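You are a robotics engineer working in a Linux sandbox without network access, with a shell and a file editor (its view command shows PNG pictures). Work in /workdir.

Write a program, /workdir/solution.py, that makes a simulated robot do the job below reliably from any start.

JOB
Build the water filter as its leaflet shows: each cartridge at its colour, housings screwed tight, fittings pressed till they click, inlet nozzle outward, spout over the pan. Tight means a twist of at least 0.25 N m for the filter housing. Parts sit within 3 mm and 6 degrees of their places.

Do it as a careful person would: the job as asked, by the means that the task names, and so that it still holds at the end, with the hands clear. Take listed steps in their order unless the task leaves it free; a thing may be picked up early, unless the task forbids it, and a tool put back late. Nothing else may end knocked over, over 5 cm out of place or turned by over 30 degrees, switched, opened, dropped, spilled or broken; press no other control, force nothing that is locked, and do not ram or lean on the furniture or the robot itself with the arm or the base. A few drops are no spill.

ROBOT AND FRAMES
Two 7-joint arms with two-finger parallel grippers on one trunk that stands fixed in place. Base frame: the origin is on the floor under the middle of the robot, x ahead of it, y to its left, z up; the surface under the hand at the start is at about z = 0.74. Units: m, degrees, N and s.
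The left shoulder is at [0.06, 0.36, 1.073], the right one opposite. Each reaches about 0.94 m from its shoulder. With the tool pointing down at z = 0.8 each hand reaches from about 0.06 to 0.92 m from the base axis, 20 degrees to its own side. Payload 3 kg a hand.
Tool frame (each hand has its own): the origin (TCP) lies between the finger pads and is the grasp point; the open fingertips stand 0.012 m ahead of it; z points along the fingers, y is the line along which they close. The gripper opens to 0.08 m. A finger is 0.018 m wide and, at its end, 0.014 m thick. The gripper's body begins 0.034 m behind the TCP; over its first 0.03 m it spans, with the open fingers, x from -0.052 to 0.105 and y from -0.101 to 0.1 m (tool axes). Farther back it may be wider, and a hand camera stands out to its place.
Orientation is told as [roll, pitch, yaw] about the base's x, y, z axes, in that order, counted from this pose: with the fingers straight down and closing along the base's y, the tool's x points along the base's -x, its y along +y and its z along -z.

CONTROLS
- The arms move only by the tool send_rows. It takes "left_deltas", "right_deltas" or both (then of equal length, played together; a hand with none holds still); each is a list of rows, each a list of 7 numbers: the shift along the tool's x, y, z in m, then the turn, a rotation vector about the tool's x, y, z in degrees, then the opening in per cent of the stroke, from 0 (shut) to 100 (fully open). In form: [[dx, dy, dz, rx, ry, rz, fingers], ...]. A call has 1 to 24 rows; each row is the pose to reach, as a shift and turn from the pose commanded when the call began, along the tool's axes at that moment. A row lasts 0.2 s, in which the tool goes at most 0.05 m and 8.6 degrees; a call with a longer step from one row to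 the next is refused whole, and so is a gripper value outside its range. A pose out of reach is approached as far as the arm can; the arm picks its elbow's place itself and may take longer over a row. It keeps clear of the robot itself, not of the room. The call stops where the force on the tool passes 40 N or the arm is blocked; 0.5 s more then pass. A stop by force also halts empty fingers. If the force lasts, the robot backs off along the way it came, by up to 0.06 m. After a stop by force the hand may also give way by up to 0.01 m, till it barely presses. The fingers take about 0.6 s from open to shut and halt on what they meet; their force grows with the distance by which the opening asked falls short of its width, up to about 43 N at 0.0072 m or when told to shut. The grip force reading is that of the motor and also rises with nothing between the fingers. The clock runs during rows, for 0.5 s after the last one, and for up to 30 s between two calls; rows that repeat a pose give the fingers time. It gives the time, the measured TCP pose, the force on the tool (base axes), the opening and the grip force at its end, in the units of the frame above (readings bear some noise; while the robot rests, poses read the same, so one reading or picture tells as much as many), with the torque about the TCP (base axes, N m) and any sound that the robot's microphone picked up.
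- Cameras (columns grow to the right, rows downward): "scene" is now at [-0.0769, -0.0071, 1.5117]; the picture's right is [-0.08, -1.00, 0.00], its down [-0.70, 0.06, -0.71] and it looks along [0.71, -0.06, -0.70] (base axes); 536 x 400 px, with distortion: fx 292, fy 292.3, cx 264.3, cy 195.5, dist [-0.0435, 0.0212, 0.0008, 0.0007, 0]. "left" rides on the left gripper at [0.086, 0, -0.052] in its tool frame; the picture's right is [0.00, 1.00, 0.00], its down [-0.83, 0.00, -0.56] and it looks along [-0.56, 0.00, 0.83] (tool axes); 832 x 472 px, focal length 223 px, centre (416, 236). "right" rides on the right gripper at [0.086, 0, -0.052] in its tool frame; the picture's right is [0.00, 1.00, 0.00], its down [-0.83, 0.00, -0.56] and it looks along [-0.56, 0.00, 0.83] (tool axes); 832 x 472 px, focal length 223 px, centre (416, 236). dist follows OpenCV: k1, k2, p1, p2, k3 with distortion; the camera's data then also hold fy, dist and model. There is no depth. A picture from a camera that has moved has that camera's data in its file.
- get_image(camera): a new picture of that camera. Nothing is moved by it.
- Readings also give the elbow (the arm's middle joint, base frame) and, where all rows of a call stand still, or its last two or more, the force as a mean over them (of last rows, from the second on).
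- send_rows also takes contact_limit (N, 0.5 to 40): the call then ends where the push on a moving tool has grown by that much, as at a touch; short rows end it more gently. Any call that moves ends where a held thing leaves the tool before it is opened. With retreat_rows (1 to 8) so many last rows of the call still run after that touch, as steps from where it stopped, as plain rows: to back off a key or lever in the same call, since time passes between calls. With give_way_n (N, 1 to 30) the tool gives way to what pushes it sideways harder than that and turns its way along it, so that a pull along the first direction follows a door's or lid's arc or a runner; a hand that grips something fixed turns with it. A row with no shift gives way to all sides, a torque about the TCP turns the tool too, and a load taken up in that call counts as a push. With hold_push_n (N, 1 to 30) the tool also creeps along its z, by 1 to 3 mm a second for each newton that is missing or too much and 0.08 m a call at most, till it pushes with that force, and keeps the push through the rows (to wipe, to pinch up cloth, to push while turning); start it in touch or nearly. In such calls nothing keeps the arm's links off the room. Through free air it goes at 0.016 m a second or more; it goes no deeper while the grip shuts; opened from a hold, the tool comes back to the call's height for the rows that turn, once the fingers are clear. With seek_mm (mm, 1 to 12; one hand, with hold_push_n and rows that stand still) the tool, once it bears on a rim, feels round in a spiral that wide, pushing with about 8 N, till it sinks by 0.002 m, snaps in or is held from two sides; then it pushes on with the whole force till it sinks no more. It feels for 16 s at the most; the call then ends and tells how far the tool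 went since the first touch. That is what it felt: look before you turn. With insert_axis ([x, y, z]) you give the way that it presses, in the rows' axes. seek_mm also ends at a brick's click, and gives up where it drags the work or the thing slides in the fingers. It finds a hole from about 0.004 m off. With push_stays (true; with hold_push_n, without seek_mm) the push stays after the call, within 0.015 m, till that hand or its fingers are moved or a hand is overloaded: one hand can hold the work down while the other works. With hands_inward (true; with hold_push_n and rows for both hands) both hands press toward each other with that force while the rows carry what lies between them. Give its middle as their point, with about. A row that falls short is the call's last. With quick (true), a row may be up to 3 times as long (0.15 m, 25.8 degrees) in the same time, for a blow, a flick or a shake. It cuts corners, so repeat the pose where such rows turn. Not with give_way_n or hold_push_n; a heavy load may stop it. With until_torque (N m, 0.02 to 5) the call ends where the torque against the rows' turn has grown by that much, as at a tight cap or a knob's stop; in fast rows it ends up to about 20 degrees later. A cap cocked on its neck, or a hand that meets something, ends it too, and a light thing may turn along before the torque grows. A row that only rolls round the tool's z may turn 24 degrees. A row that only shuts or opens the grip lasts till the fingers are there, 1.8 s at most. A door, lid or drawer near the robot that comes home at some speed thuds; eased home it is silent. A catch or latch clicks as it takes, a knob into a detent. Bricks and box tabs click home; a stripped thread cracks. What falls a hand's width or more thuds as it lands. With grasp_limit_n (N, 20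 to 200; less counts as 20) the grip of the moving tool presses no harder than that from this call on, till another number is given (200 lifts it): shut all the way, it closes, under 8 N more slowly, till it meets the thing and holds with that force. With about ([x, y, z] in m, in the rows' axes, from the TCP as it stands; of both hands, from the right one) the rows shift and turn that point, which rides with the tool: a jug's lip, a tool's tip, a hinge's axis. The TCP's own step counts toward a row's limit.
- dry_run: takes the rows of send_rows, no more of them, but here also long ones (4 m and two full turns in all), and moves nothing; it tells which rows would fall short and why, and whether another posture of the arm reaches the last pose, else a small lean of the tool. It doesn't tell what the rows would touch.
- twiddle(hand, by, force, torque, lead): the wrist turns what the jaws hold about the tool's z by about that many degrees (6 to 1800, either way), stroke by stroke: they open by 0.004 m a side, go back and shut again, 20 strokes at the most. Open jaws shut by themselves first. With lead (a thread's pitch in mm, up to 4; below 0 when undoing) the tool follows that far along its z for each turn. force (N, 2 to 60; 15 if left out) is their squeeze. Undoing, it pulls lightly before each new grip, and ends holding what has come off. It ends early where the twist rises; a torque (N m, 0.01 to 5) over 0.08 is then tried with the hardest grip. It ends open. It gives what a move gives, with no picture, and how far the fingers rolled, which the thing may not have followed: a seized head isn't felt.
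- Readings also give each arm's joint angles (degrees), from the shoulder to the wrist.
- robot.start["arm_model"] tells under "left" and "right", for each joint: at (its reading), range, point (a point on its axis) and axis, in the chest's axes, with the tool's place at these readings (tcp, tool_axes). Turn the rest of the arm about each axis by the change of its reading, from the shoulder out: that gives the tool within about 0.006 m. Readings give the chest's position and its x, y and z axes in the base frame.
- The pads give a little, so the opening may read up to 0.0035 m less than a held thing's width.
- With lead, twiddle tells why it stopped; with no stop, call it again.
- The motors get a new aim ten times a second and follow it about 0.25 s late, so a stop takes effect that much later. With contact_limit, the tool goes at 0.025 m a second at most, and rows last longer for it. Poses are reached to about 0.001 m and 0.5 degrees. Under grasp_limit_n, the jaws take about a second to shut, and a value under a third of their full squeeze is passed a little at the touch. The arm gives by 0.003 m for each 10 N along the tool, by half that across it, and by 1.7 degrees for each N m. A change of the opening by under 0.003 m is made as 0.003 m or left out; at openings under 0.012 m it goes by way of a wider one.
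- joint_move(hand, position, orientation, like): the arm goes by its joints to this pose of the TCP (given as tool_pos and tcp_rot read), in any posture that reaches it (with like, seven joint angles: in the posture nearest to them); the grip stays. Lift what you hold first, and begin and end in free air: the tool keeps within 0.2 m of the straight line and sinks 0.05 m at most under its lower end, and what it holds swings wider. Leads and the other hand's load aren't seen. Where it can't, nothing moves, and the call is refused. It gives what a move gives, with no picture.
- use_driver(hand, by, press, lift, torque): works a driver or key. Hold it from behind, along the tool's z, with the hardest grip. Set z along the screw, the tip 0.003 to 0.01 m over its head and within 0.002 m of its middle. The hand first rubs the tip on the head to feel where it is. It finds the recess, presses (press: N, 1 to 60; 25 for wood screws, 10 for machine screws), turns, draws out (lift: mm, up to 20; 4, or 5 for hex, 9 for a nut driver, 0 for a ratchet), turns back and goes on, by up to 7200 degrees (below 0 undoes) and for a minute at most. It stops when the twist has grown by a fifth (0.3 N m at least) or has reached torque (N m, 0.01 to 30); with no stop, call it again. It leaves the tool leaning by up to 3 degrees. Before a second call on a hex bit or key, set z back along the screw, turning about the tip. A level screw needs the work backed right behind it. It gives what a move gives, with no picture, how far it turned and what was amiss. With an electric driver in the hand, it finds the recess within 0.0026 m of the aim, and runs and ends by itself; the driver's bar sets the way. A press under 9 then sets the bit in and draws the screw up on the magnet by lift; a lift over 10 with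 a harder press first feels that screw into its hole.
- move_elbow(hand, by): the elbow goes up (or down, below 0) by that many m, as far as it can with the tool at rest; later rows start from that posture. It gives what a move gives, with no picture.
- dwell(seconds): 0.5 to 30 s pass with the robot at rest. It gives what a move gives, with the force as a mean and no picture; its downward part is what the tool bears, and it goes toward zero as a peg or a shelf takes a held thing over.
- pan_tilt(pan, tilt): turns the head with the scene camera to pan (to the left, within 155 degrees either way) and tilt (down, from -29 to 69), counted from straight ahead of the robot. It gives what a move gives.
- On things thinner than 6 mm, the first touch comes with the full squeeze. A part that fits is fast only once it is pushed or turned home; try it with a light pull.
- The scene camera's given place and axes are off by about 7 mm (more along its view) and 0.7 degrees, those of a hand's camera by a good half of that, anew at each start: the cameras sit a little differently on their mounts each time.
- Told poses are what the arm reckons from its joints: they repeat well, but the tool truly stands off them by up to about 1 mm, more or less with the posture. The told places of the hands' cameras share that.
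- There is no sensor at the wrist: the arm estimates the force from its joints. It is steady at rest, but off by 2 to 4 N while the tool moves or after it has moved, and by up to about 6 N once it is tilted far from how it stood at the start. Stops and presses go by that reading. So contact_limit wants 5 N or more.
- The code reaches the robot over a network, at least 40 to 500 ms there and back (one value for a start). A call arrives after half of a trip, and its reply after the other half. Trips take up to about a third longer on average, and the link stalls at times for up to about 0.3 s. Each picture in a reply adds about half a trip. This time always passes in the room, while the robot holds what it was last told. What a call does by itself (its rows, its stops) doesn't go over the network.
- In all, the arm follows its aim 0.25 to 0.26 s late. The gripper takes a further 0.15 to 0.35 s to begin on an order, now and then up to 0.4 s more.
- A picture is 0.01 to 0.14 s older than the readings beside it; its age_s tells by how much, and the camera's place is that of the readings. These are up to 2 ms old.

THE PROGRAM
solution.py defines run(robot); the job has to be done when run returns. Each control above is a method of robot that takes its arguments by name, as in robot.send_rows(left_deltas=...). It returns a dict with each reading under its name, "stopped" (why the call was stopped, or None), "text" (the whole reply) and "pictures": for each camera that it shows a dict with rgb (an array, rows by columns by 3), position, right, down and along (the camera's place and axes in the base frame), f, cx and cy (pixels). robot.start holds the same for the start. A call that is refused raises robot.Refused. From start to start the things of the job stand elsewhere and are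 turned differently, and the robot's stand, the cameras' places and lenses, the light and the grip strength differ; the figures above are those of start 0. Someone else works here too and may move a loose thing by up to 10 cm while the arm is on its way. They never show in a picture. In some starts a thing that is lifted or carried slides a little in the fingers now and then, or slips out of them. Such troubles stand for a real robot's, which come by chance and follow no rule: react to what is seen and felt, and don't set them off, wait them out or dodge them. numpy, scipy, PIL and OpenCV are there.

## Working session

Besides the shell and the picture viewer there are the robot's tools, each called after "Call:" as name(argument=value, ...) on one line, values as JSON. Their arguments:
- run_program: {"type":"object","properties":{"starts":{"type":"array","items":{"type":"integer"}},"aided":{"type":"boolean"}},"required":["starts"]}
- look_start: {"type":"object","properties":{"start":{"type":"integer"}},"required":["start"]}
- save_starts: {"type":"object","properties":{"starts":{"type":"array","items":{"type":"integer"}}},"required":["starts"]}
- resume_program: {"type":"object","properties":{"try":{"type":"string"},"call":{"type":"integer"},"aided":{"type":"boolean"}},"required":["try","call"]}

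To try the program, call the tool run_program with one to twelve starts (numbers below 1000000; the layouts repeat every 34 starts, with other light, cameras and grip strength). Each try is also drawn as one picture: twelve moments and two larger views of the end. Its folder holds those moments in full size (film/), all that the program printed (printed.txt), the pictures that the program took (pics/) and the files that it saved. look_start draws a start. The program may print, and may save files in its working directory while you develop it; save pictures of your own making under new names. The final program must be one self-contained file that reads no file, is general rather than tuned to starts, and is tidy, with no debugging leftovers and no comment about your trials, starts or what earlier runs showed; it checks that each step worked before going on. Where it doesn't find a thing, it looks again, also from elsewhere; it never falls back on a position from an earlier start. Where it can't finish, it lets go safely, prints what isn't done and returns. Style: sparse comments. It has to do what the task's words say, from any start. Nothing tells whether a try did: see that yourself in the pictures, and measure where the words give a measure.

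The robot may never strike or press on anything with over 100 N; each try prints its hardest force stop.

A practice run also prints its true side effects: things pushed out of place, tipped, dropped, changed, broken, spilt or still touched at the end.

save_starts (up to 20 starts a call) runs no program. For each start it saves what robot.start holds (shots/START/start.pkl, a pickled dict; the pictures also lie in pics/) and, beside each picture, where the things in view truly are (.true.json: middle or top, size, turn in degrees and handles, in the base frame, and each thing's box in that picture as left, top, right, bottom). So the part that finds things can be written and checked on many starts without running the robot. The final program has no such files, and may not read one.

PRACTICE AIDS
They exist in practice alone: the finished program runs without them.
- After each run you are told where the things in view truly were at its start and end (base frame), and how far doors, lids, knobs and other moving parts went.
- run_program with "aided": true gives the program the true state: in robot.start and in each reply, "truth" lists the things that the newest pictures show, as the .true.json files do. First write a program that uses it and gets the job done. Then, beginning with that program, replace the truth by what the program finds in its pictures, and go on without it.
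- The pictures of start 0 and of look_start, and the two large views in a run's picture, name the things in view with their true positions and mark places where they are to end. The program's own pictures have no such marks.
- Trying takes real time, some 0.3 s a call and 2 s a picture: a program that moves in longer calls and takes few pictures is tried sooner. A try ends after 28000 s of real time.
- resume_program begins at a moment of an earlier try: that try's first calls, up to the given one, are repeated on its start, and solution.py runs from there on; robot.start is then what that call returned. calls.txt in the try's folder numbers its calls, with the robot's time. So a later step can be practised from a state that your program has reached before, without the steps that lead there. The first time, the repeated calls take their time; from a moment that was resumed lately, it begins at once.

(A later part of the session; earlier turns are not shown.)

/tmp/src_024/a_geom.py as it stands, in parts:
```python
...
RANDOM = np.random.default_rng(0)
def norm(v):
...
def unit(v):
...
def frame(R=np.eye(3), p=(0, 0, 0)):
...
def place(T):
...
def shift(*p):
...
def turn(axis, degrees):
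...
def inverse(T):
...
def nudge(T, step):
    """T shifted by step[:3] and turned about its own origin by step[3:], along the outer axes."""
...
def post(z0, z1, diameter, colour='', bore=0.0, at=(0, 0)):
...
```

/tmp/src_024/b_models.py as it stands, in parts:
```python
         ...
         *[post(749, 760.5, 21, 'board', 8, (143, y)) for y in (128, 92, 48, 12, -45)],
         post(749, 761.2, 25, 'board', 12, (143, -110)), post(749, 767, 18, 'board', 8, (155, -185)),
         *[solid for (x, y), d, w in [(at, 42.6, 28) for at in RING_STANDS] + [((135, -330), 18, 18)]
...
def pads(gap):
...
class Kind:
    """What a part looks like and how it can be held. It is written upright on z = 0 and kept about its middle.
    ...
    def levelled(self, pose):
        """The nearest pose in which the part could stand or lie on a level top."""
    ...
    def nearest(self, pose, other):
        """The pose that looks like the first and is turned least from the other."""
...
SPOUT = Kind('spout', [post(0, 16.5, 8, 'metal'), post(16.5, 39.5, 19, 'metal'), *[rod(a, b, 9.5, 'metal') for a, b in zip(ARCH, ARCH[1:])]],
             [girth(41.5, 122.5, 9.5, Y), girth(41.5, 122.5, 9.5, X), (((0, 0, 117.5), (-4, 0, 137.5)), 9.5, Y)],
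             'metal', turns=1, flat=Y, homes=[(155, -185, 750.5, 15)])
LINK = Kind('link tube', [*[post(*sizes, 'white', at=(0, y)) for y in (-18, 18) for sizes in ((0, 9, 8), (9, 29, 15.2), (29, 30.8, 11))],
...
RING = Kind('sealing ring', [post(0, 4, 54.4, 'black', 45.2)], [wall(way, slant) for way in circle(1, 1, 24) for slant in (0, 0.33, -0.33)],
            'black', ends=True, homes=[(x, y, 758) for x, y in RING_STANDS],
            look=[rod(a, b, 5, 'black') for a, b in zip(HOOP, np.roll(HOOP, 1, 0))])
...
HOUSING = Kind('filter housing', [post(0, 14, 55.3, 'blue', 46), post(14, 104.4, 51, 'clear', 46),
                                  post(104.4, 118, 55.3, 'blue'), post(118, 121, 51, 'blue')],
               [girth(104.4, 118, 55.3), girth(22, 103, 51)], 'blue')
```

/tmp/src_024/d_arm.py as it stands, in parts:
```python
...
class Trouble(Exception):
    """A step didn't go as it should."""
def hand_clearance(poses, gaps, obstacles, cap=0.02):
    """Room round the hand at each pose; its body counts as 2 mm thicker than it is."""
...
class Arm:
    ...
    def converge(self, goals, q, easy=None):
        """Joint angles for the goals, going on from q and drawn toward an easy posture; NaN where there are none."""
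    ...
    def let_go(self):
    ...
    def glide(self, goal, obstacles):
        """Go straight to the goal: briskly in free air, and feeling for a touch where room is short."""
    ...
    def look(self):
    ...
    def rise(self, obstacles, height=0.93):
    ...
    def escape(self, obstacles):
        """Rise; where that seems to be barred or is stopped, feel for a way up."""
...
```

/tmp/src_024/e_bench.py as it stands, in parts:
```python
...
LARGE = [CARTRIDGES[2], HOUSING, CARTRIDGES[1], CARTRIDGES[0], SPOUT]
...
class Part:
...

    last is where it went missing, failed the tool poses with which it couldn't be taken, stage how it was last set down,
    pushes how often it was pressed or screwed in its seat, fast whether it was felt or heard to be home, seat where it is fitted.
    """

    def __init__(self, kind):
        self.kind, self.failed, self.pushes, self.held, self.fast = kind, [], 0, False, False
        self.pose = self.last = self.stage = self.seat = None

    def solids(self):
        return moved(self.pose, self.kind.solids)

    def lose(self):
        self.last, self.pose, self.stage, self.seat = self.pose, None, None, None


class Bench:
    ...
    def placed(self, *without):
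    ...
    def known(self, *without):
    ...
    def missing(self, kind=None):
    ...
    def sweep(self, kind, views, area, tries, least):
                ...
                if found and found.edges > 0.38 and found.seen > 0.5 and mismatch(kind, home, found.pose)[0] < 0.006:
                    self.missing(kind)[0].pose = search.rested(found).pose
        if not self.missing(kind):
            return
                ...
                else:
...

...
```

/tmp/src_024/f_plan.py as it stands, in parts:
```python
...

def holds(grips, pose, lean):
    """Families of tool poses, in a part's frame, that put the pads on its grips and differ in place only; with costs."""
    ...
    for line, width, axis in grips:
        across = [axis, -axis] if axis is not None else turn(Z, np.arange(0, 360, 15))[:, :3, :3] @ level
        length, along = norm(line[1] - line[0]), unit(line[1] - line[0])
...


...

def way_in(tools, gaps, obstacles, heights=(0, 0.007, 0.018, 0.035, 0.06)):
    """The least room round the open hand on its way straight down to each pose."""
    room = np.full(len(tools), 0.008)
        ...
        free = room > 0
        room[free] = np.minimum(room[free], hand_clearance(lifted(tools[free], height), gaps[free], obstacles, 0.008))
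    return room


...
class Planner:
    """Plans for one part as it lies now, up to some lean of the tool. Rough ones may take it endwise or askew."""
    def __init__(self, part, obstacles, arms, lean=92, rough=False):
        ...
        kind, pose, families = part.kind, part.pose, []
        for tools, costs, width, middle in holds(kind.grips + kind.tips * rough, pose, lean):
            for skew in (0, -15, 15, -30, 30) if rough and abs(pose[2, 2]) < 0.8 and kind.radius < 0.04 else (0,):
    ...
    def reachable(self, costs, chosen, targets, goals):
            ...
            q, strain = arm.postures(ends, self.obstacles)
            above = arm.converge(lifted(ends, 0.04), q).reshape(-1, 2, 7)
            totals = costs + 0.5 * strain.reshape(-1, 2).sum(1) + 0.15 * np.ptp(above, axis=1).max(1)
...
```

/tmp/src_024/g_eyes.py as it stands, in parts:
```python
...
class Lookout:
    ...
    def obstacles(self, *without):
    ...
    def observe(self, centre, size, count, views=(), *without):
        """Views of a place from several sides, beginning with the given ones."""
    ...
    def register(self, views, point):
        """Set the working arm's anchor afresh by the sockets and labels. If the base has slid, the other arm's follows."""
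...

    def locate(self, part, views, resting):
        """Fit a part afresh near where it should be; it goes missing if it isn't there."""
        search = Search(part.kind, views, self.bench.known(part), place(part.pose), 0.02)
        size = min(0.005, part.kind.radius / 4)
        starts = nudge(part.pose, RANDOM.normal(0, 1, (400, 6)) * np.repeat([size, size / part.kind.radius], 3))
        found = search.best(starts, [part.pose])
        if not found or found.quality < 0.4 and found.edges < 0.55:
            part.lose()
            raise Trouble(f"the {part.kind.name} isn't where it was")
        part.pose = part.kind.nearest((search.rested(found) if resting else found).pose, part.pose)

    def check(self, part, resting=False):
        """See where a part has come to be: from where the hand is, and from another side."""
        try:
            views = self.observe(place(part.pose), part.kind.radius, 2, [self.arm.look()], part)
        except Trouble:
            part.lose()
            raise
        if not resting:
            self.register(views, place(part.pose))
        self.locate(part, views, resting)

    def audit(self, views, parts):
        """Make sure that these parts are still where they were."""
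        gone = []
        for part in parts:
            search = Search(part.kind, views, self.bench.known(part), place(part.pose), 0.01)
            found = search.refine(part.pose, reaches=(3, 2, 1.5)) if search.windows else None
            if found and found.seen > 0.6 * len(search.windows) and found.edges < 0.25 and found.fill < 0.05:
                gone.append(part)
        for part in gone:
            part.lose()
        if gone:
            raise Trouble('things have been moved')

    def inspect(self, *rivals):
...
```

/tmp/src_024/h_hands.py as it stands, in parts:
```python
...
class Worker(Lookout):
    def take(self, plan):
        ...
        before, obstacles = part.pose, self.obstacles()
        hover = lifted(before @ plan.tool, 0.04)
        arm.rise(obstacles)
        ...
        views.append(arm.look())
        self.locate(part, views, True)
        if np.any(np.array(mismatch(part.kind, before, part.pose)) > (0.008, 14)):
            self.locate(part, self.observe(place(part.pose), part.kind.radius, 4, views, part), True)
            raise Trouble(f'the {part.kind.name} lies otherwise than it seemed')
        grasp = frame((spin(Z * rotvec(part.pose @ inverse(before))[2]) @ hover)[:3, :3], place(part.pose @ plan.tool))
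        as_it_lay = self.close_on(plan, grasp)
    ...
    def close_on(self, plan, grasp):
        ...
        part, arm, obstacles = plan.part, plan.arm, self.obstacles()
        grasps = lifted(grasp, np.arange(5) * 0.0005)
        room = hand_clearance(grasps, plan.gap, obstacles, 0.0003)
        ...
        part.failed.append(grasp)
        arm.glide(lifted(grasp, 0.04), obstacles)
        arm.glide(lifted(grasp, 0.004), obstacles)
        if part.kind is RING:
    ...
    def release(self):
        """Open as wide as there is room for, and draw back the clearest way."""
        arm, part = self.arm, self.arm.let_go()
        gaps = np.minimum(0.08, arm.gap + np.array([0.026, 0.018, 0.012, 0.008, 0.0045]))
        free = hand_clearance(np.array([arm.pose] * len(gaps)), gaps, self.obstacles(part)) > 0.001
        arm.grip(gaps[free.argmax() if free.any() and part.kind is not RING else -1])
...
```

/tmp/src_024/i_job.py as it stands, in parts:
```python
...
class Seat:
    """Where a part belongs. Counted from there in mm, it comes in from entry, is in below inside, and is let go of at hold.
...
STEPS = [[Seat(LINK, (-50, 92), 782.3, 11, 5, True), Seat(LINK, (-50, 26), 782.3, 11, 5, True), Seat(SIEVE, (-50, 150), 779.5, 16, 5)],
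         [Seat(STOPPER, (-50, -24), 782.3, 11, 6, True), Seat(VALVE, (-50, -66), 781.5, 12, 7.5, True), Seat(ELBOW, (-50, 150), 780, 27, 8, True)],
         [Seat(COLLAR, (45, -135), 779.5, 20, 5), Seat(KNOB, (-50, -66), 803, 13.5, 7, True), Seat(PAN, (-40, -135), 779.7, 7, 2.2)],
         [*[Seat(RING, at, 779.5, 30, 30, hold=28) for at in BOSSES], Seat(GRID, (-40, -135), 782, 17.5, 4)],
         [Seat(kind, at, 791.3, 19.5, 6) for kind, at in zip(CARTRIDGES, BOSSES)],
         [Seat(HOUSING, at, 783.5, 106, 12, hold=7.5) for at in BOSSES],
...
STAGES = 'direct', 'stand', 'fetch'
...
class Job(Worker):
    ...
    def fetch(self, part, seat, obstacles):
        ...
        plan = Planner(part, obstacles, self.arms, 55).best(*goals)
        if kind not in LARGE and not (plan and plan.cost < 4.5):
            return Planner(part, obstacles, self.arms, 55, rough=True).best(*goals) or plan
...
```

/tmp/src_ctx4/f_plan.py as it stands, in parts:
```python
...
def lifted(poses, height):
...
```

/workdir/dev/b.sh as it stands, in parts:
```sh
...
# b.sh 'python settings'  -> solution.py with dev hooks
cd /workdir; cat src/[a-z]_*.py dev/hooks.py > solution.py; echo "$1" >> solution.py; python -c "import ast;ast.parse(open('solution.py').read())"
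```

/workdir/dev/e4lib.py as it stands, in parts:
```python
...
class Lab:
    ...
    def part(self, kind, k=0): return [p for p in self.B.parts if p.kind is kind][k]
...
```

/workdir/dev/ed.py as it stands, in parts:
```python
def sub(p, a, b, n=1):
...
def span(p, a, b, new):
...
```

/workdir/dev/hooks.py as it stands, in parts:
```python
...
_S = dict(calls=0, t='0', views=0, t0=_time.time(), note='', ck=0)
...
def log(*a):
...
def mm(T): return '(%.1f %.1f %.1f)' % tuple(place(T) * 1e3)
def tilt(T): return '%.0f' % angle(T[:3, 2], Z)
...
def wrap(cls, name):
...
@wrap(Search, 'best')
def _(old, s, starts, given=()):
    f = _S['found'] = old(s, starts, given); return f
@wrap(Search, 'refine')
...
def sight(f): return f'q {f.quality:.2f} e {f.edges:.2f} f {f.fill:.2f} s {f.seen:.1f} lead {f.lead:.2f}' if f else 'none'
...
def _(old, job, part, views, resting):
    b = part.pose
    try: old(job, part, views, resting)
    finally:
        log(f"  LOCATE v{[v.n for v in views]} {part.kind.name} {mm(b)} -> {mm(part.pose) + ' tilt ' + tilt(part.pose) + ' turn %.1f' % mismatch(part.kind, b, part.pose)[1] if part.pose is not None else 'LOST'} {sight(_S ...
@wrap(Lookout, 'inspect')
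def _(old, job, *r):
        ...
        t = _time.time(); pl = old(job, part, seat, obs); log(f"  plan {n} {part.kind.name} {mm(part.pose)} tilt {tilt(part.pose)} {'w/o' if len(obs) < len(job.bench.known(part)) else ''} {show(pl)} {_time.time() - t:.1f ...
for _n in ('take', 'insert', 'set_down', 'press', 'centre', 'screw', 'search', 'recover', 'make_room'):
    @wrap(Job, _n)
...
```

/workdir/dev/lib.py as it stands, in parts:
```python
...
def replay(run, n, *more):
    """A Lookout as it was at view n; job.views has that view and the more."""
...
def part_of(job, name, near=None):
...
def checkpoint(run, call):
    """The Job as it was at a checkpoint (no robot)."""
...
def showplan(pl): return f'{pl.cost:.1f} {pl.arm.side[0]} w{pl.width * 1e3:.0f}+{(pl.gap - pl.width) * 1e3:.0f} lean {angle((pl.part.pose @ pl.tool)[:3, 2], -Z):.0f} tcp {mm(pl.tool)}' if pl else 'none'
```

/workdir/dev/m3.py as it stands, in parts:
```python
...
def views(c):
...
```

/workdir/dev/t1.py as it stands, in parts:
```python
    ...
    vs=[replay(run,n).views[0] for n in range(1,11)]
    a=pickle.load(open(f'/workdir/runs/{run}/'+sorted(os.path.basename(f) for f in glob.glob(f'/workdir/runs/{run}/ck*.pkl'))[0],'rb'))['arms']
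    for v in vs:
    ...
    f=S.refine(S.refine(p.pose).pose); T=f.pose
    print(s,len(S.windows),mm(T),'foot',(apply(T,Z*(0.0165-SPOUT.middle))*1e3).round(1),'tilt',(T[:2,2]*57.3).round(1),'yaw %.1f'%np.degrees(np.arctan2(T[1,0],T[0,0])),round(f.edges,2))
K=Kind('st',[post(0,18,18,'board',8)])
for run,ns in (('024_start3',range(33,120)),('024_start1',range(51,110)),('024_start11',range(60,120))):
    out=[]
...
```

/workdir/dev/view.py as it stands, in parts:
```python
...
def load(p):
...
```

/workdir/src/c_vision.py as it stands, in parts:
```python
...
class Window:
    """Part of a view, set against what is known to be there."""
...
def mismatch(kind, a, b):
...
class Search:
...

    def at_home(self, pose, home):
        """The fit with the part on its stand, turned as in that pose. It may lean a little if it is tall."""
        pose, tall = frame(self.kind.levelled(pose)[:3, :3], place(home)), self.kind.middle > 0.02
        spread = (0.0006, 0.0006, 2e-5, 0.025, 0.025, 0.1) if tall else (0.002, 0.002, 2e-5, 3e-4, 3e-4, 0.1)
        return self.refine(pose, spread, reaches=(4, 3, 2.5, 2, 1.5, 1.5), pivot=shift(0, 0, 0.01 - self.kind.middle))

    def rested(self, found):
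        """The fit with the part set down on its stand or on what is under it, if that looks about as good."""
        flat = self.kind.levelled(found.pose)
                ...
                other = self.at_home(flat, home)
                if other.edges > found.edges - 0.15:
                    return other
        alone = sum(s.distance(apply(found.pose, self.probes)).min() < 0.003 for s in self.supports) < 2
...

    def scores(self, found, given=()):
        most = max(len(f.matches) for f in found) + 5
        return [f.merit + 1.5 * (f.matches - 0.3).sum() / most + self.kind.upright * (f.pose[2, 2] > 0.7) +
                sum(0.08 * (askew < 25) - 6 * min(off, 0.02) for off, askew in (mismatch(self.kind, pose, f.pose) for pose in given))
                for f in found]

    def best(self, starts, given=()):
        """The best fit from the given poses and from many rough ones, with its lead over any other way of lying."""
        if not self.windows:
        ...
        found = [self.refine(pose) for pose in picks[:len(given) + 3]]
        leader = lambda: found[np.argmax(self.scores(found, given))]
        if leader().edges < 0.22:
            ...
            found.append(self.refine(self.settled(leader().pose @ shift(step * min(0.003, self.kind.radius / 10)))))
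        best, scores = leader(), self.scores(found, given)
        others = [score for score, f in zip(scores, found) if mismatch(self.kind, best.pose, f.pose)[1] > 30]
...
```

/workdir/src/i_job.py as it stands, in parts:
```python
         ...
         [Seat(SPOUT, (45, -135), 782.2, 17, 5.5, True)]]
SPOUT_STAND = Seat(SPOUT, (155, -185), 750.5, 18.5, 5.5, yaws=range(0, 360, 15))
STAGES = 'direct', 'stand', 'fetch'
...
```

View /workdir/dev/o.png

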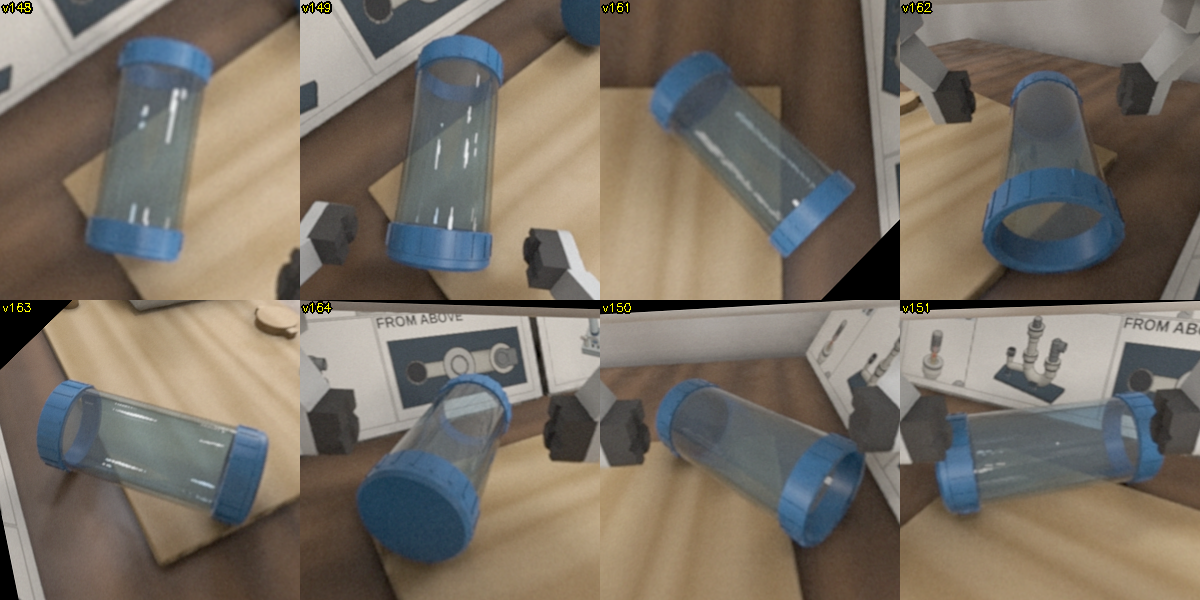

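```bash
cd /workdir; cat > dev/hdata.py <<'E'
from lib import *
import re
def surveyviews(run):
    vs=[replay(run,n).views[0] for n in range(1,11)]
    a=pickle.load(open(sorted(glob.glob(f'/workdir/runs/{run}/ck*.pkl'))[0],'rb'))['arms']
    for v in vs:
        d=a[v.arm.side=='right']; v.arm.anchor,v.arm.mount,v.arm.balance=d['anchor'],d['mount'],d['balance']
    return vs
def locates(run,name):
    for l in open(f'/workdir/runs/{run}/log.txt'):
        m=re.match(r'  LOCATE v\[(.*?)\] (.*?) \((.*?)\) -> (\((.*?)\) tilt (\d+)|LOST)',l)
        if m and name in m[2]: yield [int(x) for x in m[1].split(',')],m[2],np.array(m[3].split(),float),m[6] and int(m[6])
def hcases():
    out=[]
    for d in sorted(glob.glob('/workdir/runs/02[24]_start*')):
        run=os.path.basename(d); L=[x for x in locates(run,'housing') if x[3] and 60<x[3]<120]
        for ns,_,at,_ in L:
            last=[x for x in L if norm(x[2]-at)<8][-1]
            if not os.path.exists(f'{d}/v{last[0][-1]+1:03d}.pkl'): continue
            true=part_of(replay(run,last[0][-1]),'housing',at).pose
            out.append((run,ns,at,true))
            if ns is last[0] and norm(place(part_of(replay(run,11),'housing',at).pose)-at/1e3)<0.01: out.append((run,None,at,true))
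    return out
E
cat > dev/t2.py <<'E'
from hdata import *
import lib
H0=HOUSING
sol=[post(0, 14, 55.3, 'blue', 46), post(14, 104.4, 51, 'tube', 46), post(104.4, 118, 55.3, 'blue'), post(118, 121, 51, 'blue')]
H1=Kind('h',sol,key='blue')
old=Window.evidence
def ev(self,c):
    if c!='tube': return old(self,c)
    if c not in self.maps: self.maps[c]=0.2-0.8*np.maximum(old(self,'blue'),0)
    return self.maps[c]
Window.evidence=ev
rows=[]
for run,ns,at,true in hcases():
    job=replay(run,*(ns or [11])); views=job.views if ns else surveyviews(run); p=part_of(job,'housing',at); r=[]
    for K in (H0,H1):
        S=Search(K,views,job.bench.known(p),place(true),0.02)
        fs=[S.refine(T) for T in (true,true@turn(X,180))]; sc=S.scores(fs)
        r+=[sc[0]-sc[1],fs[0].merit-fs[1].merit,fs[0].edges,fs[0].fill]
    print(run,ns,np.round(r,2)); rows.append(r)
print(np.mean(rows,0),np.min(rows,0))
E
time dev/py dev/t2.py
```

```text
022_start0 [169, 170] [0.65 0.37 0.61 0.86 0.4  0.19 0.63 0.58]
022_start0 None [0.2  0.13 0.56 0.75 0.05 0.03 0.57 0.28]
022_start0 [178, 179] [0.71 0.47 0.59 0.86 0.44 0.23 0.6  0.66]
022_start0 None [0.25 0.11 0.59 0.79 0.13 0.06 0.6  0.36]
022_start2 [11, 12] [0.46 0.26 0.5  0.77 0.25 0.11 0.59 0.47]
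022_start2 None [0.28 0.14 0.57 0.82 0.09 0.02 0.54 0.31]
022_start3 [153, 154] [0.83 0.5  0.63 0.87 0.47 0.21 0.61 0.6 ]
022_start3 None [0.33 0.17 0.65 0.79 0.12 0.03 0.63 0.35]
022_start3 [162, 163] [0.9  0.6  0.54 0.91 0.52 0.2  0.63 0.52]
022_start3 None [0.52 0.37 0.53 0.83 0.2  0.09 0.57 0.34]
022_start5 [160, 161] [0.55 0.3  0.67 0.71 0.35 0.07 0.63 0.33]
022_start5 None [0.26 0.14 0.63 0.8  0.09 0.04 0.62 0.33]
022_start5 [169, 170] [0.85 0.52 0.58 0.86 0.42 0.18 0.6  0.47]
022_start5 None [0.34 0.15 0.6  0.81 0.13 0.07 0.56 0.32]
022_start5 [178, 179] [0.8  0.44 0.68 0.86 0.46 0.18 0.65 0.61]
022_start5 None [0.34 0.25 0.65 0.67 0.12 0.04 0.59 0.25]
024_start1 [163, 164] [ 0.09 -0.08  0.52  0.34  0.19  0.01  0.54  0.32]
024_start1 None [0.42 0.2  0.59 0.69 0.15 0.04 0.58 0.32]
024_start1 [172, 173] [ 0.32  0.1   0.54  0.53  0.08 -0.01  0.55  0.28]
024_start1 None [0.18 0.08 0.59 0.66 0.1  0.02 0.58 0.32]
024_start11 [166, 167] [0.41 0.27 0.54 0.82 0.22 0.15 0.56 0.41]
024_start11 None [0.3  0.24 0.59 0.74 0.18 0.15 0.58 0.29]
024_start11 [175, 176] [0.38 0.11 0.54 0.88 0.17 0.01 0.59 0.4 ]
024_start11 None [0.38 0.25 0.54 0.78 0.08 0.04 0.53 0.33]
024_start12 [54, 55] [0.66 0.35 0.59 0.5  0.36 0.15 0.61 0.33]
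024_start12 None [0.24 0.12 0.65 0.62 0.18 0.04 0.63 0.27]
024_start12 [159, 160] [-0.11 -0.06  0.53  0.86 -0.08 -0.09  0.51  0.31]
024_start12 None [0.3  0.17 0.56 0.72 0.14 0.06 0.57 0.3 ]
024_start12 [168, 169] [0.91 0.57 0.56 0.89 0.39 0.23 0.54 0.49]
024_start12 None [0.33 0.18 0.62 0.85 0.1  0.04 0.59 0.31]
024_start13 [148, 149] [-0.14 -0.12  0.48  0.88 -0.1  -0.08  0.56  0.3 ]
024_start13 [148, 149, 150, 151] [ 0.03 -0.09  0.49  0.73  0.1  -0.05  0.54  0.3 ]
024_start13 [152, 153] [1.02 0.64 0.58 0.86 0.47 0.14 0.62 0.53]
024_start13 None [0.48 0.39 0.58 0.82 0.14 0.07 0.59 0.29]
024_start13 [161, 162] [0.44 0.2  0.59 0.63 0.36 0.11 0.55 0.4 ]
024_start13 [161, 162, 163, 164] [0.58 0.27 0.54 0.73 0.34 0.09 0.52 0.39]
024_start13 [165, 166] [-0.19 -0.15  0.49  0.85 -0.01 -0.06  0.6   0.31]
024_start13 [165, 166, 167, 168] [ 0.01 -0.09  0.5   0.7   0.12 -0.04  0.57  0.31]
024_start13 [169, 170] [0.68 0.52 0.55 0.68 0.2  0.15 0.54 0.39]
024_start13 [169, 170, 171, 172] [0.62 0.37 0.54 0.78 0.21 0.06 0.52 0.37]
024_start13 [173, 174] [-0.15 -0.12  0.51  0.89  0.07 -0.06  0.61  0.31]
024_start13 [173, 174, 175, 176] [ 0.01 -0.06  0.49  0.72  0.15 -0.05  0.57  0.31]
024_start13 [177, 178] [0.71 0.53 0.55 0.67 0.2  0.13 0.53 0.39]
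024_start13 [177, 178, 179, 180] [0.64 0.38 0.55 0.77 0.19 0.05 0.52 0.36]
024_start13 [181, 182] [-0.01 -0.12  0.51  0.87 -0.06 -0.11  0.56  0.31]
024_start13 None [ 0.18  0.04  0.54  0.9   0.12 -0.    0.55  0.29]
024_start2 [20, 21] [ 0.4   0.2   0.51  0.76  0.04 -0.01  0.54  0.47]
024_start2 None [ 0.29  0.15  0.6   0.8   0.06 -0.01  0.56  0.33]
024_start2 [162, 163] [0.66 0.38 0.58 0.82 0.33 0.18 0.54 0.53]
024_start2 None [0.39 0.22 0.6  0.79 0.17 0.05 0.62 0.37]
024_start6 [105, 106] [1.14 0.85 0.5  0.89 0.53 0.34 0.47 0.64]
024_start6 None [0.54 0.3  0.61 0.79 0.22 0.1  0.59 0.37]
024_start6 [127, 128] [ 0.21  0.33  0.58  0.66 -0.01  0.14  0.56  0.35]
024_start6 None [0.28 0.15 0.66 0.76 0.11 0.03 0.63 0.29]
024_start6 [136, 137] [0.55 0.38 0.44 0.73 0.26 0.11 0.47 0.39]
024_start6 None [0.22 0.2  0.63 0.79 0.1  0.03 0.62 0.28]
024_start7 [147, 148] [ 0.05 -0.11  0.56  0.71  0.08 -0.02  0.54  0.31]
024_start7 None [0.31 0.25 0.56 0.79 0.13 0.05 0.51 0.28]
024_start7 [161, 162] [0.69 0.47 0.52 0.74 0.2  0.11 0.47 0.45]
024_start7 None [0.37 0.26 0.53 0.59 0.15 0.09 0.49 0.28]
024_start8 [184, 185] [0.77 0.46 0.55 0.89 0.38 0.13 0.61 0.52]
024_start8 None [0.28 0.1  0.59 0.87 0.19 0.06 0.6  0.36]
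024_start9 [158, 159] [ 0.11 -0.11  0.62  0.86  0.19 -0.01  0.62  0.28]
024_start9 None [0.3  0.18 0.61 0.79 0.12 0.02 0.62 0.29]
024_start9 [167, 168] [0.93 0.63 0.59 0.75 0.36 0.15 0.59 0.47]
024_start9 None [ 0.25  0.11  0.63  0.72  0.03 -0.08  0.61  0.28]
[0.405 0.233 0.568 0.77  0.191 0.067 0.573 0.372] [-0.186 -0.152  0.44   0.344 -0.095 -0.114  0.465  0.246]
real	0m50.052s
user	0m48.147s
sys	0m1.231s
```

```bash
cd /workdir; cat > /tmp/p2.py <<'E'
from ed import sub, span
f='src/c_vision.py'
span(f,'''    def at_home(self''','''    def rested(self''','''    def at_home(self, pose, home):
        """The fit with the part on its stand, turned as in that pose. The spout sags toward its arch there."""
        pivot, sag = shift(0, 0, 0.016 - self.kind.middle), 2.2 * (self.kind is SPOUT)
        pose = frame(self.kind.levelled(pose)[:3, :3], place(home)) @ pivot @ turn(Y, -sag) @ inverse(pivot)
        spread = (0.0006, 0.0006, 2e-5, 0.02, 0.02, 0.1) if sag else (0.002, 0.002, 2e-5, 3e-4, 3e-4, 0.1)
        return self.refine(pose, spread, reaches=(4, 3, 2.5, 2, 1.5, 1.5), pivot=pivot)

''')
sub(f,'''    def scores(self, found, given=()):''','''    def scores(self, found, given=(), trust=0.0):''')
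sub(f,'''sum(0.08 * (askew < 25)''','''sum((0.08 + trust) * (askew < 25)''')
sub(f,'''    def best(self, starts, given=()):
        """The best fit from the given poses and from many rough ones, with its lead over any other way of lying."""''','''    def best(self, starts, given=(), trust=0.0):
        """The best fit from the given poses, which have that head start, and from many rough ones; with its lead over other ways of lying."""''')
sub(f,'''np.argmax(self.scores(found, given))''','''np.argmax(self.scores(found, given, trust))''')
sub(f,'''leader(), self.scores(found, given)''','''leader(), self.scores(found, given, trust)''')
sub(f,'''                if other.edges > found.edges - 0.15:
                    return other''','''                if other.edges > found.edges - 0.15:
                    return other''')
sub('src/b_models.py','homes=[(155, -185, 750.5, 15)]','homes=[(154.7, -184.8, 751.5, 13)]')
sub('src/b_models.py',"post(749, 767, 18, 'board', 8, (155, -185))","post(749, 767.5, 18, 'board', 8, (154.7, -184.8))")
sub('src/i_job.py','Seat(SPOUT, (155, -185), 750.5,','Seat(SPOUT, (154.7, -184.8), 751,')
f='src/e_bench.py'
span(f,'''    last is where it went missing''','''    def solids(self)''','''    last is where it went missing, failed the tool poses with which it couldn't be taken, stage how it was last set down,
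    trust how sure its way of lying is, studied whether it has just been seen from all sides, pushes how often it was pressed
    or screwed in its seat, fast whether it was felt or heard to be home, and seat where it is fitted.
    """

    def __init__(self, kind):
        self.kind, self.failed, self.pushes, self.trust = kind, [], 0, 0.0
        self.held = self.fast = self.studied = False
        self.pose = self.last = self.stage = self.seat = None

    def settle(self, found, pose):
        self.pose, self.trust = pose, min(found.lead, 0.3)

''')
sub(f,'''                    self.missing(kind)[0].pose = search.rested(found).pose
        if not''','''                    self.missing(kind)[0].settle(found, search.rested(found).pose)
        if not''')
sub(f,'''                    self.missing(kind)[0].pose = search.rested(found).pose
                else''','''                    self.missing(kind)[0].settle(found, search.rested(found).pose)
                else''')
f='src/g_eyes.py'
span(f,'''    def locate(self''','''    def audit(self''','''    def locate(self, part, views, resting):
        """Fit a part afresh near where it should be; False if it isn't to be seen there."""
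        search = Search(part.kind, views, self.bench.known(part), place(part.pose), 0.02)
        size = min(0.005, part.kind.radius / 4)
        starts = nudge(part.pose, RANDOM.normal(0, 1, (400, 6)) * np.repeat([size, size / part.kind.radius], 3))
        found = search.best(starts, [part.pose], part.trust)
        fit = found and (search.rested(found) if resting else found)
        if not found or all(f.quality < 0.4 and f.edges < 0.55 for f in (found, fit)):
            return False
        part.settle(found, part.kind.nearest(fit.pose, part.pose))
        return True

    def study(self, part, views=(), resting=True):
        """Look at a part from four sides with an open mind; it goes missing if it isn't there."""
        part.trust, part.studied = 0.0, True
        self.arm.rise(self.obstacles())
        with contextlib.suppress(Trouble):
            if self.locate(part, self.observe(place(part.pose), part.kind.radius, 4, views, part), resting):
                return
        self.arm.escape(self.obstacles())
        part.lose()
        raise Trouble(f"the {part.kind.name} isn't where it was")

    def check(self, part, resting=False):
        """See where a part has come to be: from where the hand is and from another side, or else from all sides."""
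        views = [self.arm.look()]
        with contextlib.suppress(Trouble):
            views = self.observe(place(part.pose), part.kind.radius, 2, views, part)
            if not resting:
                self.register(views, place(part.pose))
            if self.locate(part, views, resting):
                return
        self.study(part, views[1:], resting)

''')
f='src/h_hands.py'
span(f,'''        self.locate(part, views, True)
        if np.any''','''        grasp = frame((spin''','''        studied, part.studied = part.studied, False
        if not (self.locate(part, views, True) or studied) or np.any(np.array(mismatch(part.kind, before, part.pose)) > (0.008, 14)):
            self.study(part, views[:1])
            raise Trouble(f'the {part.kind.name} lies otherwise than it seemed')
''')
sub(f,'''        arm, part = self.arm, self.arm.let_go()
''','''        arm, part = self.arm, self.arm.let_go()
        part.trust = 0.3 * (mismatch(part.kind, part.kind.levelled(part.pose), part.pose)[1] < 8)
''')
f='dev/hooks.py'
sub(f,'''def _(old, s, starts, given=()):
    f = _S['found'] = old(s, starts, given); return f''','''def _(old, s, *a):
    f = _S['found'] = old(s, *a); return f''')
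span(f,'''    b = part.pose
    try: old(job, part, views, resting)''','''@wrap(Lookout, 'inspect')''','''    b = part.pose; ok = old(job, part, views, resting)
    log(f"  LOCATE v{[v.n for v in views]} {part.kind.name} {mm(b)} -> {mm(part.pose) + ' tilt ' + tilt(part.pose) + ' turn %.1f' % mismatch(part.kind, b, part.pose)[1] if ok else 'LOST'} {sight(_S['found'])}")
    return ok
''')
sub(f,"'recover', 'make_room'","'recover', 'make_room', 'study'")
E
dev/py /tmp/p2.py; cat > dev/t3.py <<'E'
from hdata import *
cases=[('024_start3',30,31),('024_start11',56,57),('024_start7',170,171),('024_start13',190,191),('024_start13',194,195),('024_start12',28,29),('024_start1',48,49),('024_start2',171,172)]
for run,*ns in cases:
    job=replay(run,*ns); p=[q for q in job.bench.parts if q.kind is SPOUT][0]; b=p.pose; p.trust=0.3
    ok=job.locate(p,job.views,True); g=p.pose
    print(run,ns,ok,mm(b),mm(g),(g[:2,2]*57.3).round(1),'yaw %.1f'%np.degrees(np.arctan2(g[1,0],g[0,0])))
E
dev/py dev/t3.py
```

```text
024_start3 [30, 31] True [ 152.8 -185.7  829.1] [ 152.3 -186.3  830.1] [-2.1 -0.7] yaw 12.3
024_start11 [56, 57] True [ 153.4 -185.3  829.1] [ 153.  -187.3  830.1] [-1.6 -2. ] yaw 13.5
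024_start7 [170, 171] True [ 152.5 -187.6  829.1] [ 151. -186.  830.] [-3.4 -1.6] yaw 12.9
024_start13 [190, 191] True [ 152.  -188.   829.1] [ 150.7 -186.   830. ] [-3.4 -1.3] yaw 13.4
024_start13 [194, 195] True [ 147.9 -186.1  829.1] [ 150.9 -185.7  830. ] [-3.1 -1.1] yaw 14.2
024_start12 [28, 29] True [ 153.  -185.5  829.1] [ 152.1 -184.8  830.1] [-2.3  0.2] yaw 15.6
024_start1 [48, 49] True [ 153.1 -185.6  829.1] [ 151.1 -186.   830.1] [-2.5 -0.6] yaw 8.5
024_start2 [171, 172] True [ 153.9 -185.5  829.1] [ 152.7 -185.4  830.1] [-2.6 -0.8] yaw 14.3
```

```bash
cd /workdir; cat > /tmp/p3.py <<'E'
from ed import sub, span
sub('c_vision.py','(0.0006, 0.0006, 2e-5, 0.02, 0.02, 0.1)','(0.0006, 0.0006, 2e-5, 0.008, 0.008, 0.1)')
f='f_plan.py'
sub(f,'def holds(grips, pose, lean):','def holds(grips, pose, lean, step):')
sub(f,'turn(Z, np.arange(0, 360, 15))[:, :3, :3] @ level','turn(Z, np.arange(0, 360, step))[:, :3, :3] @ level')
sub(f,'''def way_in(tools, gaps, obstacles, heights=(0, 0.007, 0.018, 0.035, 0.06)):
    """The least room round the open hand on its way straight down to each pose."""''','''def backed(tools, way):
    """Tool poses drawn back as nearly upward as can be while keeping between the same two planes of the pads."""
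    closing = tools[..., :3, 1]
    return shift(unit(Z - closing * closing[..., 2:]) * np.asarray(way)[..., None]) @ tools


def way_in(tools, gaps, obstacles, heights=(0, 0.007, 0.018, 0.035, 0.06)):
    """The least room round the open hand on its way down to each pose."""''')
sub(f,'hand_clearance(lifted(tools[free], height)','hand_clearance(backed(tools[free], height)')
sub(f,'holds(kind.grips + kind.tips * rough, pose, lean):','holds(kind.grips + kind.tips * rough, pose, lean, 5 if rough and kind in LARGE else 15):')
sub(f,'above = arm.converge(lifted(ends, 0.04), q)','above = arm.converge(backed(ends, 0.04), q)')
f='h_hands.py'
sub(f,'hover = lifted(before @ plan.tool, 0.04)','hover = backed(before @ plan.tool, 0.04)')
sub(f,'grasps = lifted(grasp, np.arange(5) * 0.0005)','grasps = backed(grasp, np.arange(5) * 0.0005)')
sub(f,'''        arm.glide(lifted(grasp, 0.04), obstacles)
        arm.glide(lifted(grasp, 0.004), obstacles)''','''        arm.glide(backed(grasp, 0.04), obstacles)
        arm.glide((lifted if part.kind is RING else backed)(grasp, 0.004), obstacles)''')
sub('i_job.py','''        if kind not in LARGE and not (plan and plan.cost < 4.5):''','''        if not (plan and plan.cost < 4.5):''')
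E
dev/py /tmp/p3.py; cat > dev/t4.py <<'E'
from lib import *
for run,ck,name,at in (('024_start1',927,'housing',(223,130,768)),('024_start6',684,'housing',(206,153,774)),('024_start1',629,'knob',None)):
    job=checkpoint(run,ck); p=part_of(job,name,at); seat=[s for st in STEPS for s in st if s.kind is p.kind][0]
    print(run,mm(p.pose),p.pose[:3,2],len(p.failed)); p.failed=[]
    for st in STAGES:
        t=time.time(); pl=getattr(job,st)(p,seat,job.bench.known(p)); print(st,showplan(pl),'%.1fs'%(time.time()-t), pl and (p.pose@pl.tool)[:3,1:].T[[0,2]].round(3))
    pl=Planner(p,job.bench.known(p),job.arms,55,rough=True); print(len(pl.costs),np.isfinite(pl.costs).sum(),np.isfinite(pl.costs+pl.strains).sum())
    print([ (q.kind.name,mm(q.pose).tolist()) for q in job.bench.placed(p) if norm(place(q.pose)-place(p.pose))<0.17 and not q.seat])
E
dev/py dev/t4.py
```

```text
024_start1 [223.5 130.7 767.9] [-0.001 -1.     0.   ] 0
direct 6.3 l w51+6 lean 33 tcp [ 4.6 -6.6 35.4] 6.3s [[ 0.866 -0.001  0.5  ]
 [ 0.219  0.095  0.775]]
stand 6.5 l w51+6 lean 33 tcp [ 4.6 -6.6 35.4] 5.1s [[ 0.866 -0.001  0.5  ]
 [ 0.219  0.095  0.775]]
fetch 5.5 l w51+6 lean 31 tcp [ 4.6 -6.6  2. ] 13.2s [[ 0.866 -0.001  0.5  ]
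 [ 0.22   0.129  0.775]]
242 195 180
[('filter housing', [178.9, 273.2, 775.8])]
024_start6 [205.9 153.4 774.1] [-0.315 -0.949 -0.   ] 0
direct 9.2 l w51+6 lean 31 tcp [-5.1  8.6 -2.8] 6.6s [[-0.822  0.273 -0.5  ]
 [ 0.202  0.158  0.783]]
stand 8.6 l w51+6 lean 31 tcp [-5.1  8.6 -2.8] 6.2s [[-0.822  0.273 -0.5  ]
 [ 0.202  0.158  0.783]]
fetch 6.3 r w55+16 lean 39 tcp [-0.7  3.9 62.7] 18.3s [[-0.935  0.31  -0.174]
 [ 0.185  0.094  0.778]]
1220 1024 32
[('filter housing', [119.9, 268.0, 776.6])]
024_start1 [ 196.1 -393.9  753.2] [ 0.277 -0.004  0.961] 0
direct 5.8 r w30+16 lean 49 tcp [-3.2 -2.4 13.2] 1.1s [[-0.69  -0.697  0.196]
 [ 0.197 -0.391  0.767]]
stand 6.1 r w30+16 lean 49 tcp [-4.8 -3.5 13.2] 1.1s [[-0.69  -0.697  0.196]
 [ 0.196 -0.39   0.767]]
fetch 6.3 r w30+16 lean 49 tcp [-4.8 -3.5 13.2] 1.4s [[-0.69  -0.697  0.196]
 [ 0.196 -0.39   0.767]]
11 11 3
[('sealing ring', [50.2, -365.8, 760.0])]
```

```bash
cd /workdir; cat dev/lg.sh; n=$(grep -n "== spout (" runs/024_start8/log.txt | head -1 | cut -d: -f1); tail -n +$n runs/024_start8/log.txt | cut -c1-210 | head -48
```

```text
#!/bin/bash
# lg.sh RUN level(0 top,1 skills,2 fits,3 details,4 calls) [from call] [to call]
awk -v L=${2:-1} -v A=${3:-0} -v B=${4:-99999} '{ if (match($0,/\[c[0-9]+ /)) c=substr($0,RSTART+2,RLENGTH-3)+0; else if (match($0,/^    c[0-9]+ /)) c=substr($0,6,RLENGTH-6)+0; match($0,/^ */); if (c>=A && c<=B && (RLENGTH<=L || (L>=2 && $0 ~ /! / && $0 !~ /touch/))) print }' /workdir/runs/$1/log.txt | cut -c1-${W:-260}
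== spout (45.0 -135.0 860.8) [c1261 t2544.6 r2797 u516]
  plan direct spout (-230.2 299.5 749.5) tilt 90  6.5 r w10+16 lean 30 1.6s
 TAKE direct spout 6.5 r w10+16 lean 30 tcp (0.0 -8.0 3.4) [c1261 t2544.6 r2798 u518]
    c1262 2549.4 r send_  p=(116.8 -27.0 965.1) F=[-1.0, -2.0, 0.0] gap=25.4 
    c1263 2551.0 r send_  p=(116.9 -27.6 1020.1) F=[-0.0, 0.0, -3.0] gap=25.4 
    c1264 2553.3 r joint  p=(-233.5 189.8 1020.0) F=[0.0, -1.0, -1.0] gap=25.4 dq=0 
    c1265 2554.6 r dwell  p=(-233.5 189.7 1020.1) F=[0.0, -0.0, -2.0] gap=25.4 
   audit v193 spou 0.58/0.73/0.9
    c1267 2556.5 r send_  p=(-233.5 211.6 977.3) F=[0.0, -2.0, -2.0] gap=25.4 ! ['right hand out of reach, approached as far as the arm can: row 3 (row 3: the arm would meet the other arm; short by 0.01 m and 0
 TROUBLE the arm was stopped on its way: None
 RECOVER spout [c1267 t2556.5 r2803 u518]
== spout (45.0 -135.0 860.8) [c1267 t2556.5 r2803 u518]
  plan direct spout (-230.2 299.5 749.5) tilt 90  6.5 r w10+16 lean 30 2.8s
 TAKE direct spout 6.5 r w10+16 lean 30 tcp (0.0 -8.0 3.4) [c1267 t2556.5 r2805 u520]
    c1268 2559.2 r send_  p=(-233.5 211.3 977.4) F=[0.0, -2.0, -2.0] gap=25.4 
    c1268 2559.2 r joint  p=(-233.5 211.3 977.4) F=[0.0, -2.0, -2.0] gap=25.4 dq=6 
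 TROUBLE joint_move was refused: it found no way there; nothing moved
 RECOVER spout [c1268 t2559.2 r2806 u520]
== spout (45.0 -135.0 860.8) [c1268 t2559.2 r2806 u520]
  plan direct spout (-230.2 299.5 749.5) tilt 90  6.5 r w10+16 lean 30 3.0s
 TAKE direct spout 6.5 r w10+16 lean 30 tcp (0.0 -8.0 3.4) [c1268 t2559.2 r2809 u522]
    c1269 2562.4 r send_  p=(-233.5 211.3 977.4) F=[0.0, -2.0, -1.0] gap=25.4 
    c1269 2562.4 r joint  p=(-233.5 211.3 977.4) F=[0.0, -2.0, -1.0] gap=25.4 dq=6 
 TROUBLE joint_move was refused: it found no way there; nothing moved
 RECOVER spout [c1269 t2562.4 r2810 u522]
== spout (45.0 -135.0 860.8) [c1269 t2562.4 r2810 u522]
  plan direct spout (-230.2 299.5 749.5) tilt 90  6.5 r w10+16 lean 30 1.7s
 TAKE direct spout 6.5 r w10+16 lean 30 tcp (0.0 -8.0 3.4) [c1269 t2562.4 r2812 u523]
    c1270 2565.4 r send_  p=(-233.5 211.3 977.4) F=[0.0, -2.0, -1.0] gap=25.4 
    c1270 2565.4 r joint  p=(-233.5 211.3 977.4) F=[0.0, -2.0, -1.0] gap=25.4 dq=6 
 TROUBLE joint_move was refused: it found no way there; nothing moved
 RECOVER spout [c1270 t2565.4 r2813 u524]
== spout (45.0 -135.0 860.8) [c1270 t2565.4 r2813 u524]
  plan direct spout (-230.2 299.5 749.5) tilt 90  6.5 r w10+16 lean 30 2.1s
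 TAKE direct spout 6.5 r w10+16 lean 30 tcp (0.0 -8.0 3.4) [c1270 t2565.4 r2815 u525]
    c1271 2568.6 r send_  p=(-233.5 211.3 977.4) F=[1.0, -2.0, -1.0] gap=25.4 
    c1271 2568.6 r joint  p=(-233.5 211.3 977.4) F=[1.0, -2.0, -1.0] gap=25.4 dq=6 
 TROUBLE joint_move was refused: it found no way there; nothing moved
 RECOVER spout [c1271 t2568.6 r2816 u526]
== spout (45.0 -135.0 860.8) [c1271 t2568.6 r2816 u526]
  plan direct spout (-230.2 299.5 749.5) tilt 90  6.5 r w10+16 lean 30 3.4s
 TAKE direct spout 6.5 r w10+16 lean 30 tcp (0.0 -8.0 3.4) [c1271 t2568.6 r2819 u527]
    c1272 2571.9 r send_  p=(-233.5 211.3 977.4) F=[0.0, -2.0, -1.0] gap=25.4 
    c1272 2571.9 r joint  p=(-233.5 211.3 977.4) F=[0.0, -2.0, -1.0] gap=25.4 dq=6 
 TROUBLE joint_move was refused: it found no way there; nothing moved
 RECOVER spout [c1272 t2571.9 r2820 u528]
== spout (45.0 -135.0 860.8) [c1272 t2571.9 r2820 u528]
  plan direct spout (-230.2 299.5 749.5) tilt 90  6.5 r w10+16 lean 30 2.5s
```

```bash
cd /workdir; grep -h -o "p=.*out of reach.*" runs/02[24]_start*/log.txt | cut -c1-330 | sed 's/out of reach, approached as far as the arm can//' | sort | uniq | head -20; grep -h "refused" runs/02[24]_start*/log.txt | sort | uniq -c; grep -h CALIB runs/024_start{8,12}/log.txt; W=190 dev/lg.sh 024_start12 2 1080 1200 | head -40
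```

```text
p=(-218.8 126.5 967.6) F=[-1.0, -1.0, -3.0] gap=8.9 ! ['right hand : row 10 (row 10: the arm would meet the other arm; short by 0.019 m and 0.0 degrees)']
p=(-219.9 152.2 1054.3) F=[-1.0, -2.0, -2.0] gap=8.6 ! ['right hand : row 1 (row 1: the arm would meet the other arm; short by 0.012 m and 0.0 degrees)']
p=(-219.9 152.7 1054.0) F=[1.0, -1.0, -2.0] gap=8.6 ! ['right hand : row 3 (row 3: the arm would meet the other arm; short by 0.006 m and 0.0 degrees)']
p=(-233.5 211.6 977.3) F=[0.0, -2.0, -2.0] gap=25.4 ! ['right hand : row 3 (row 3: the arm would meet the other arm; short by 0.01 m and 0.0 degrees)']
      9  TROUBLE joint_move was refused: it found no way there; nothing moved
CALIBRATE left 5 0.7 (627.9 -54.9 -0.6)
CALIBRATE right 5 0.71 (627.9 -55.3 -0.9)
CALIBRATE left 5 0.7 (628.4 -4.9 -0.4)
CALIBRATE right 5 0.72 (628.1 -4.4 -0.8)
    c1082 2284.9 l twidd {'by': 1200, 'force': 20, 'torque': 0.45, 'lead': 3} p=(40.2 -45.4 898.3) F=[1.0, 1.0, 0.0] gap=69.4 ! ['fingers rolled: 895.0', 'strokes: 8', 'stopped: the twist at
  LOCATE v[175, 176] filter housing (40.6 -44.4 844.8) -> (39.2 -44.9 844.1) tilt 1 turn 1.2 q 0.65 e 0.55 f 0.76 s 2.9 lead 0.97
== filter housing (40.0 -45.0 844.0) [c1090 t2295.3 r2568 u475]
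DONE filter housing off [-0.8  0.1  0.1] turn 0.7 [c1090 t2295.3 r2568 u475]
== spout (45.0 -135.0 860.8) [c1090 t2295.3 r2568 u475]
  plan direct spout (-216.7 122.8 749.5) tilt 90  3.5 r w10+16 lean 30 8.2s
 TAKE direct spout 3.5 r w10+16 lean 30 tcp (0.0 -8.0 3.4) [c1090 t2295.3 r2576 u478]
  LOCATE v[177, 178] spout (-216.7 122.8 749.5) -> (-215.9 124.2 749.5) tilt 90 turn 0.1 q 0.59 e 0.49 f 0.68 s 1.8 lead 0.41
  INHAND v179 (-0.7 0.0 8.0) d [-0.1  0.1  0.1] r [ 0.2  0.3 -0. ] #0 q 0.62 e 0.52 f 0.70 s 0.6 lead 1.00
 INSERT spout [c1108 t2328.4 r2596 u481]
    c1109 2333.2 r send_  p=(-218.8 126.5 967.6) F=[-1.0, -1.0, -3.0] gap=8.9 ! ['right hand out of reach, approached as far as the arm can: row 10 (row 10: the arm would meet the other arm;
 TROUBLE the arm was stopped on its way: None
 RECOVER spout [c1109 t2333.2 r2600 u482]
 SET_DOWN  [c1109 t2333.2 r2600 u482]
  carried to (-230.0 60.0 749.8) tilt 90 lean 30 [c1110 t2335.4 r2602 u482]
  LOCATE v[180, 181] spout (-230.0 60.2 749.5) -> (-229.5 60.1 749.5) tilt 90 turn 0.1 q 0.56 e 0.46 f 0.71 s 2.4 lead 0.83
== spout (45.0 -135.0 860.8) [c1120 t2353.5 r2613 u484]
  plan direct spout (-229.5 60.1 749.5) tilt 90  3.2 r w10+16 lean 30 5.9s
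 TAKE direct spout 3.2 r w10+16 lean 30 tcp (0.0 -8.0 3.4) [c1120 t2353.5 r2619 u487]
  LOCATE v[182, 183] spout (-229.5 60.1 749.5) -> (-229.8 60.0 749.5) tilt 90 turn 0.1 q 0.59 e 0.49 f 0.76 s 1.8 lead 0.59
  INHAND v184 (-1.1 0.0 9.0) d [-3.2  0.   4.7] r [-0.6 -0.2  0.2] #6 q 0.72 e 0.62 f 0.72 s 0.6 lead 1.00
 INSERT spout [c1136 t2377.9 r2634 u489]
  carried to (45.0 -135.0 860.8) tilt 0 lean 60 [c1140 t2388.6 r2641 u490]
  INHAND v185 (-4.3 0.0 13.8) d [ 0.1 -0.2 -0.3] r [-0.5 -0.3  0. ] #0 q 0.66 e 0.56 f 0.46 s 0.7 lead 1.00
  LOCATE v[186, 187] spout (45.4 -126.7 864.3) -> LOST q 0.20 e 0.18 f 0.07 s 2.3 lead 1.00
 TROUBLE the spout isn't where it was
 RECOVER spout [c1193 t2473.1 r2706 u493]
== spout (45.0 -135.0 860.8) [c1193 t2473.1 r2706 u493]
 SEARCH spout [c1193 t2473.1 r2706 u493]
```

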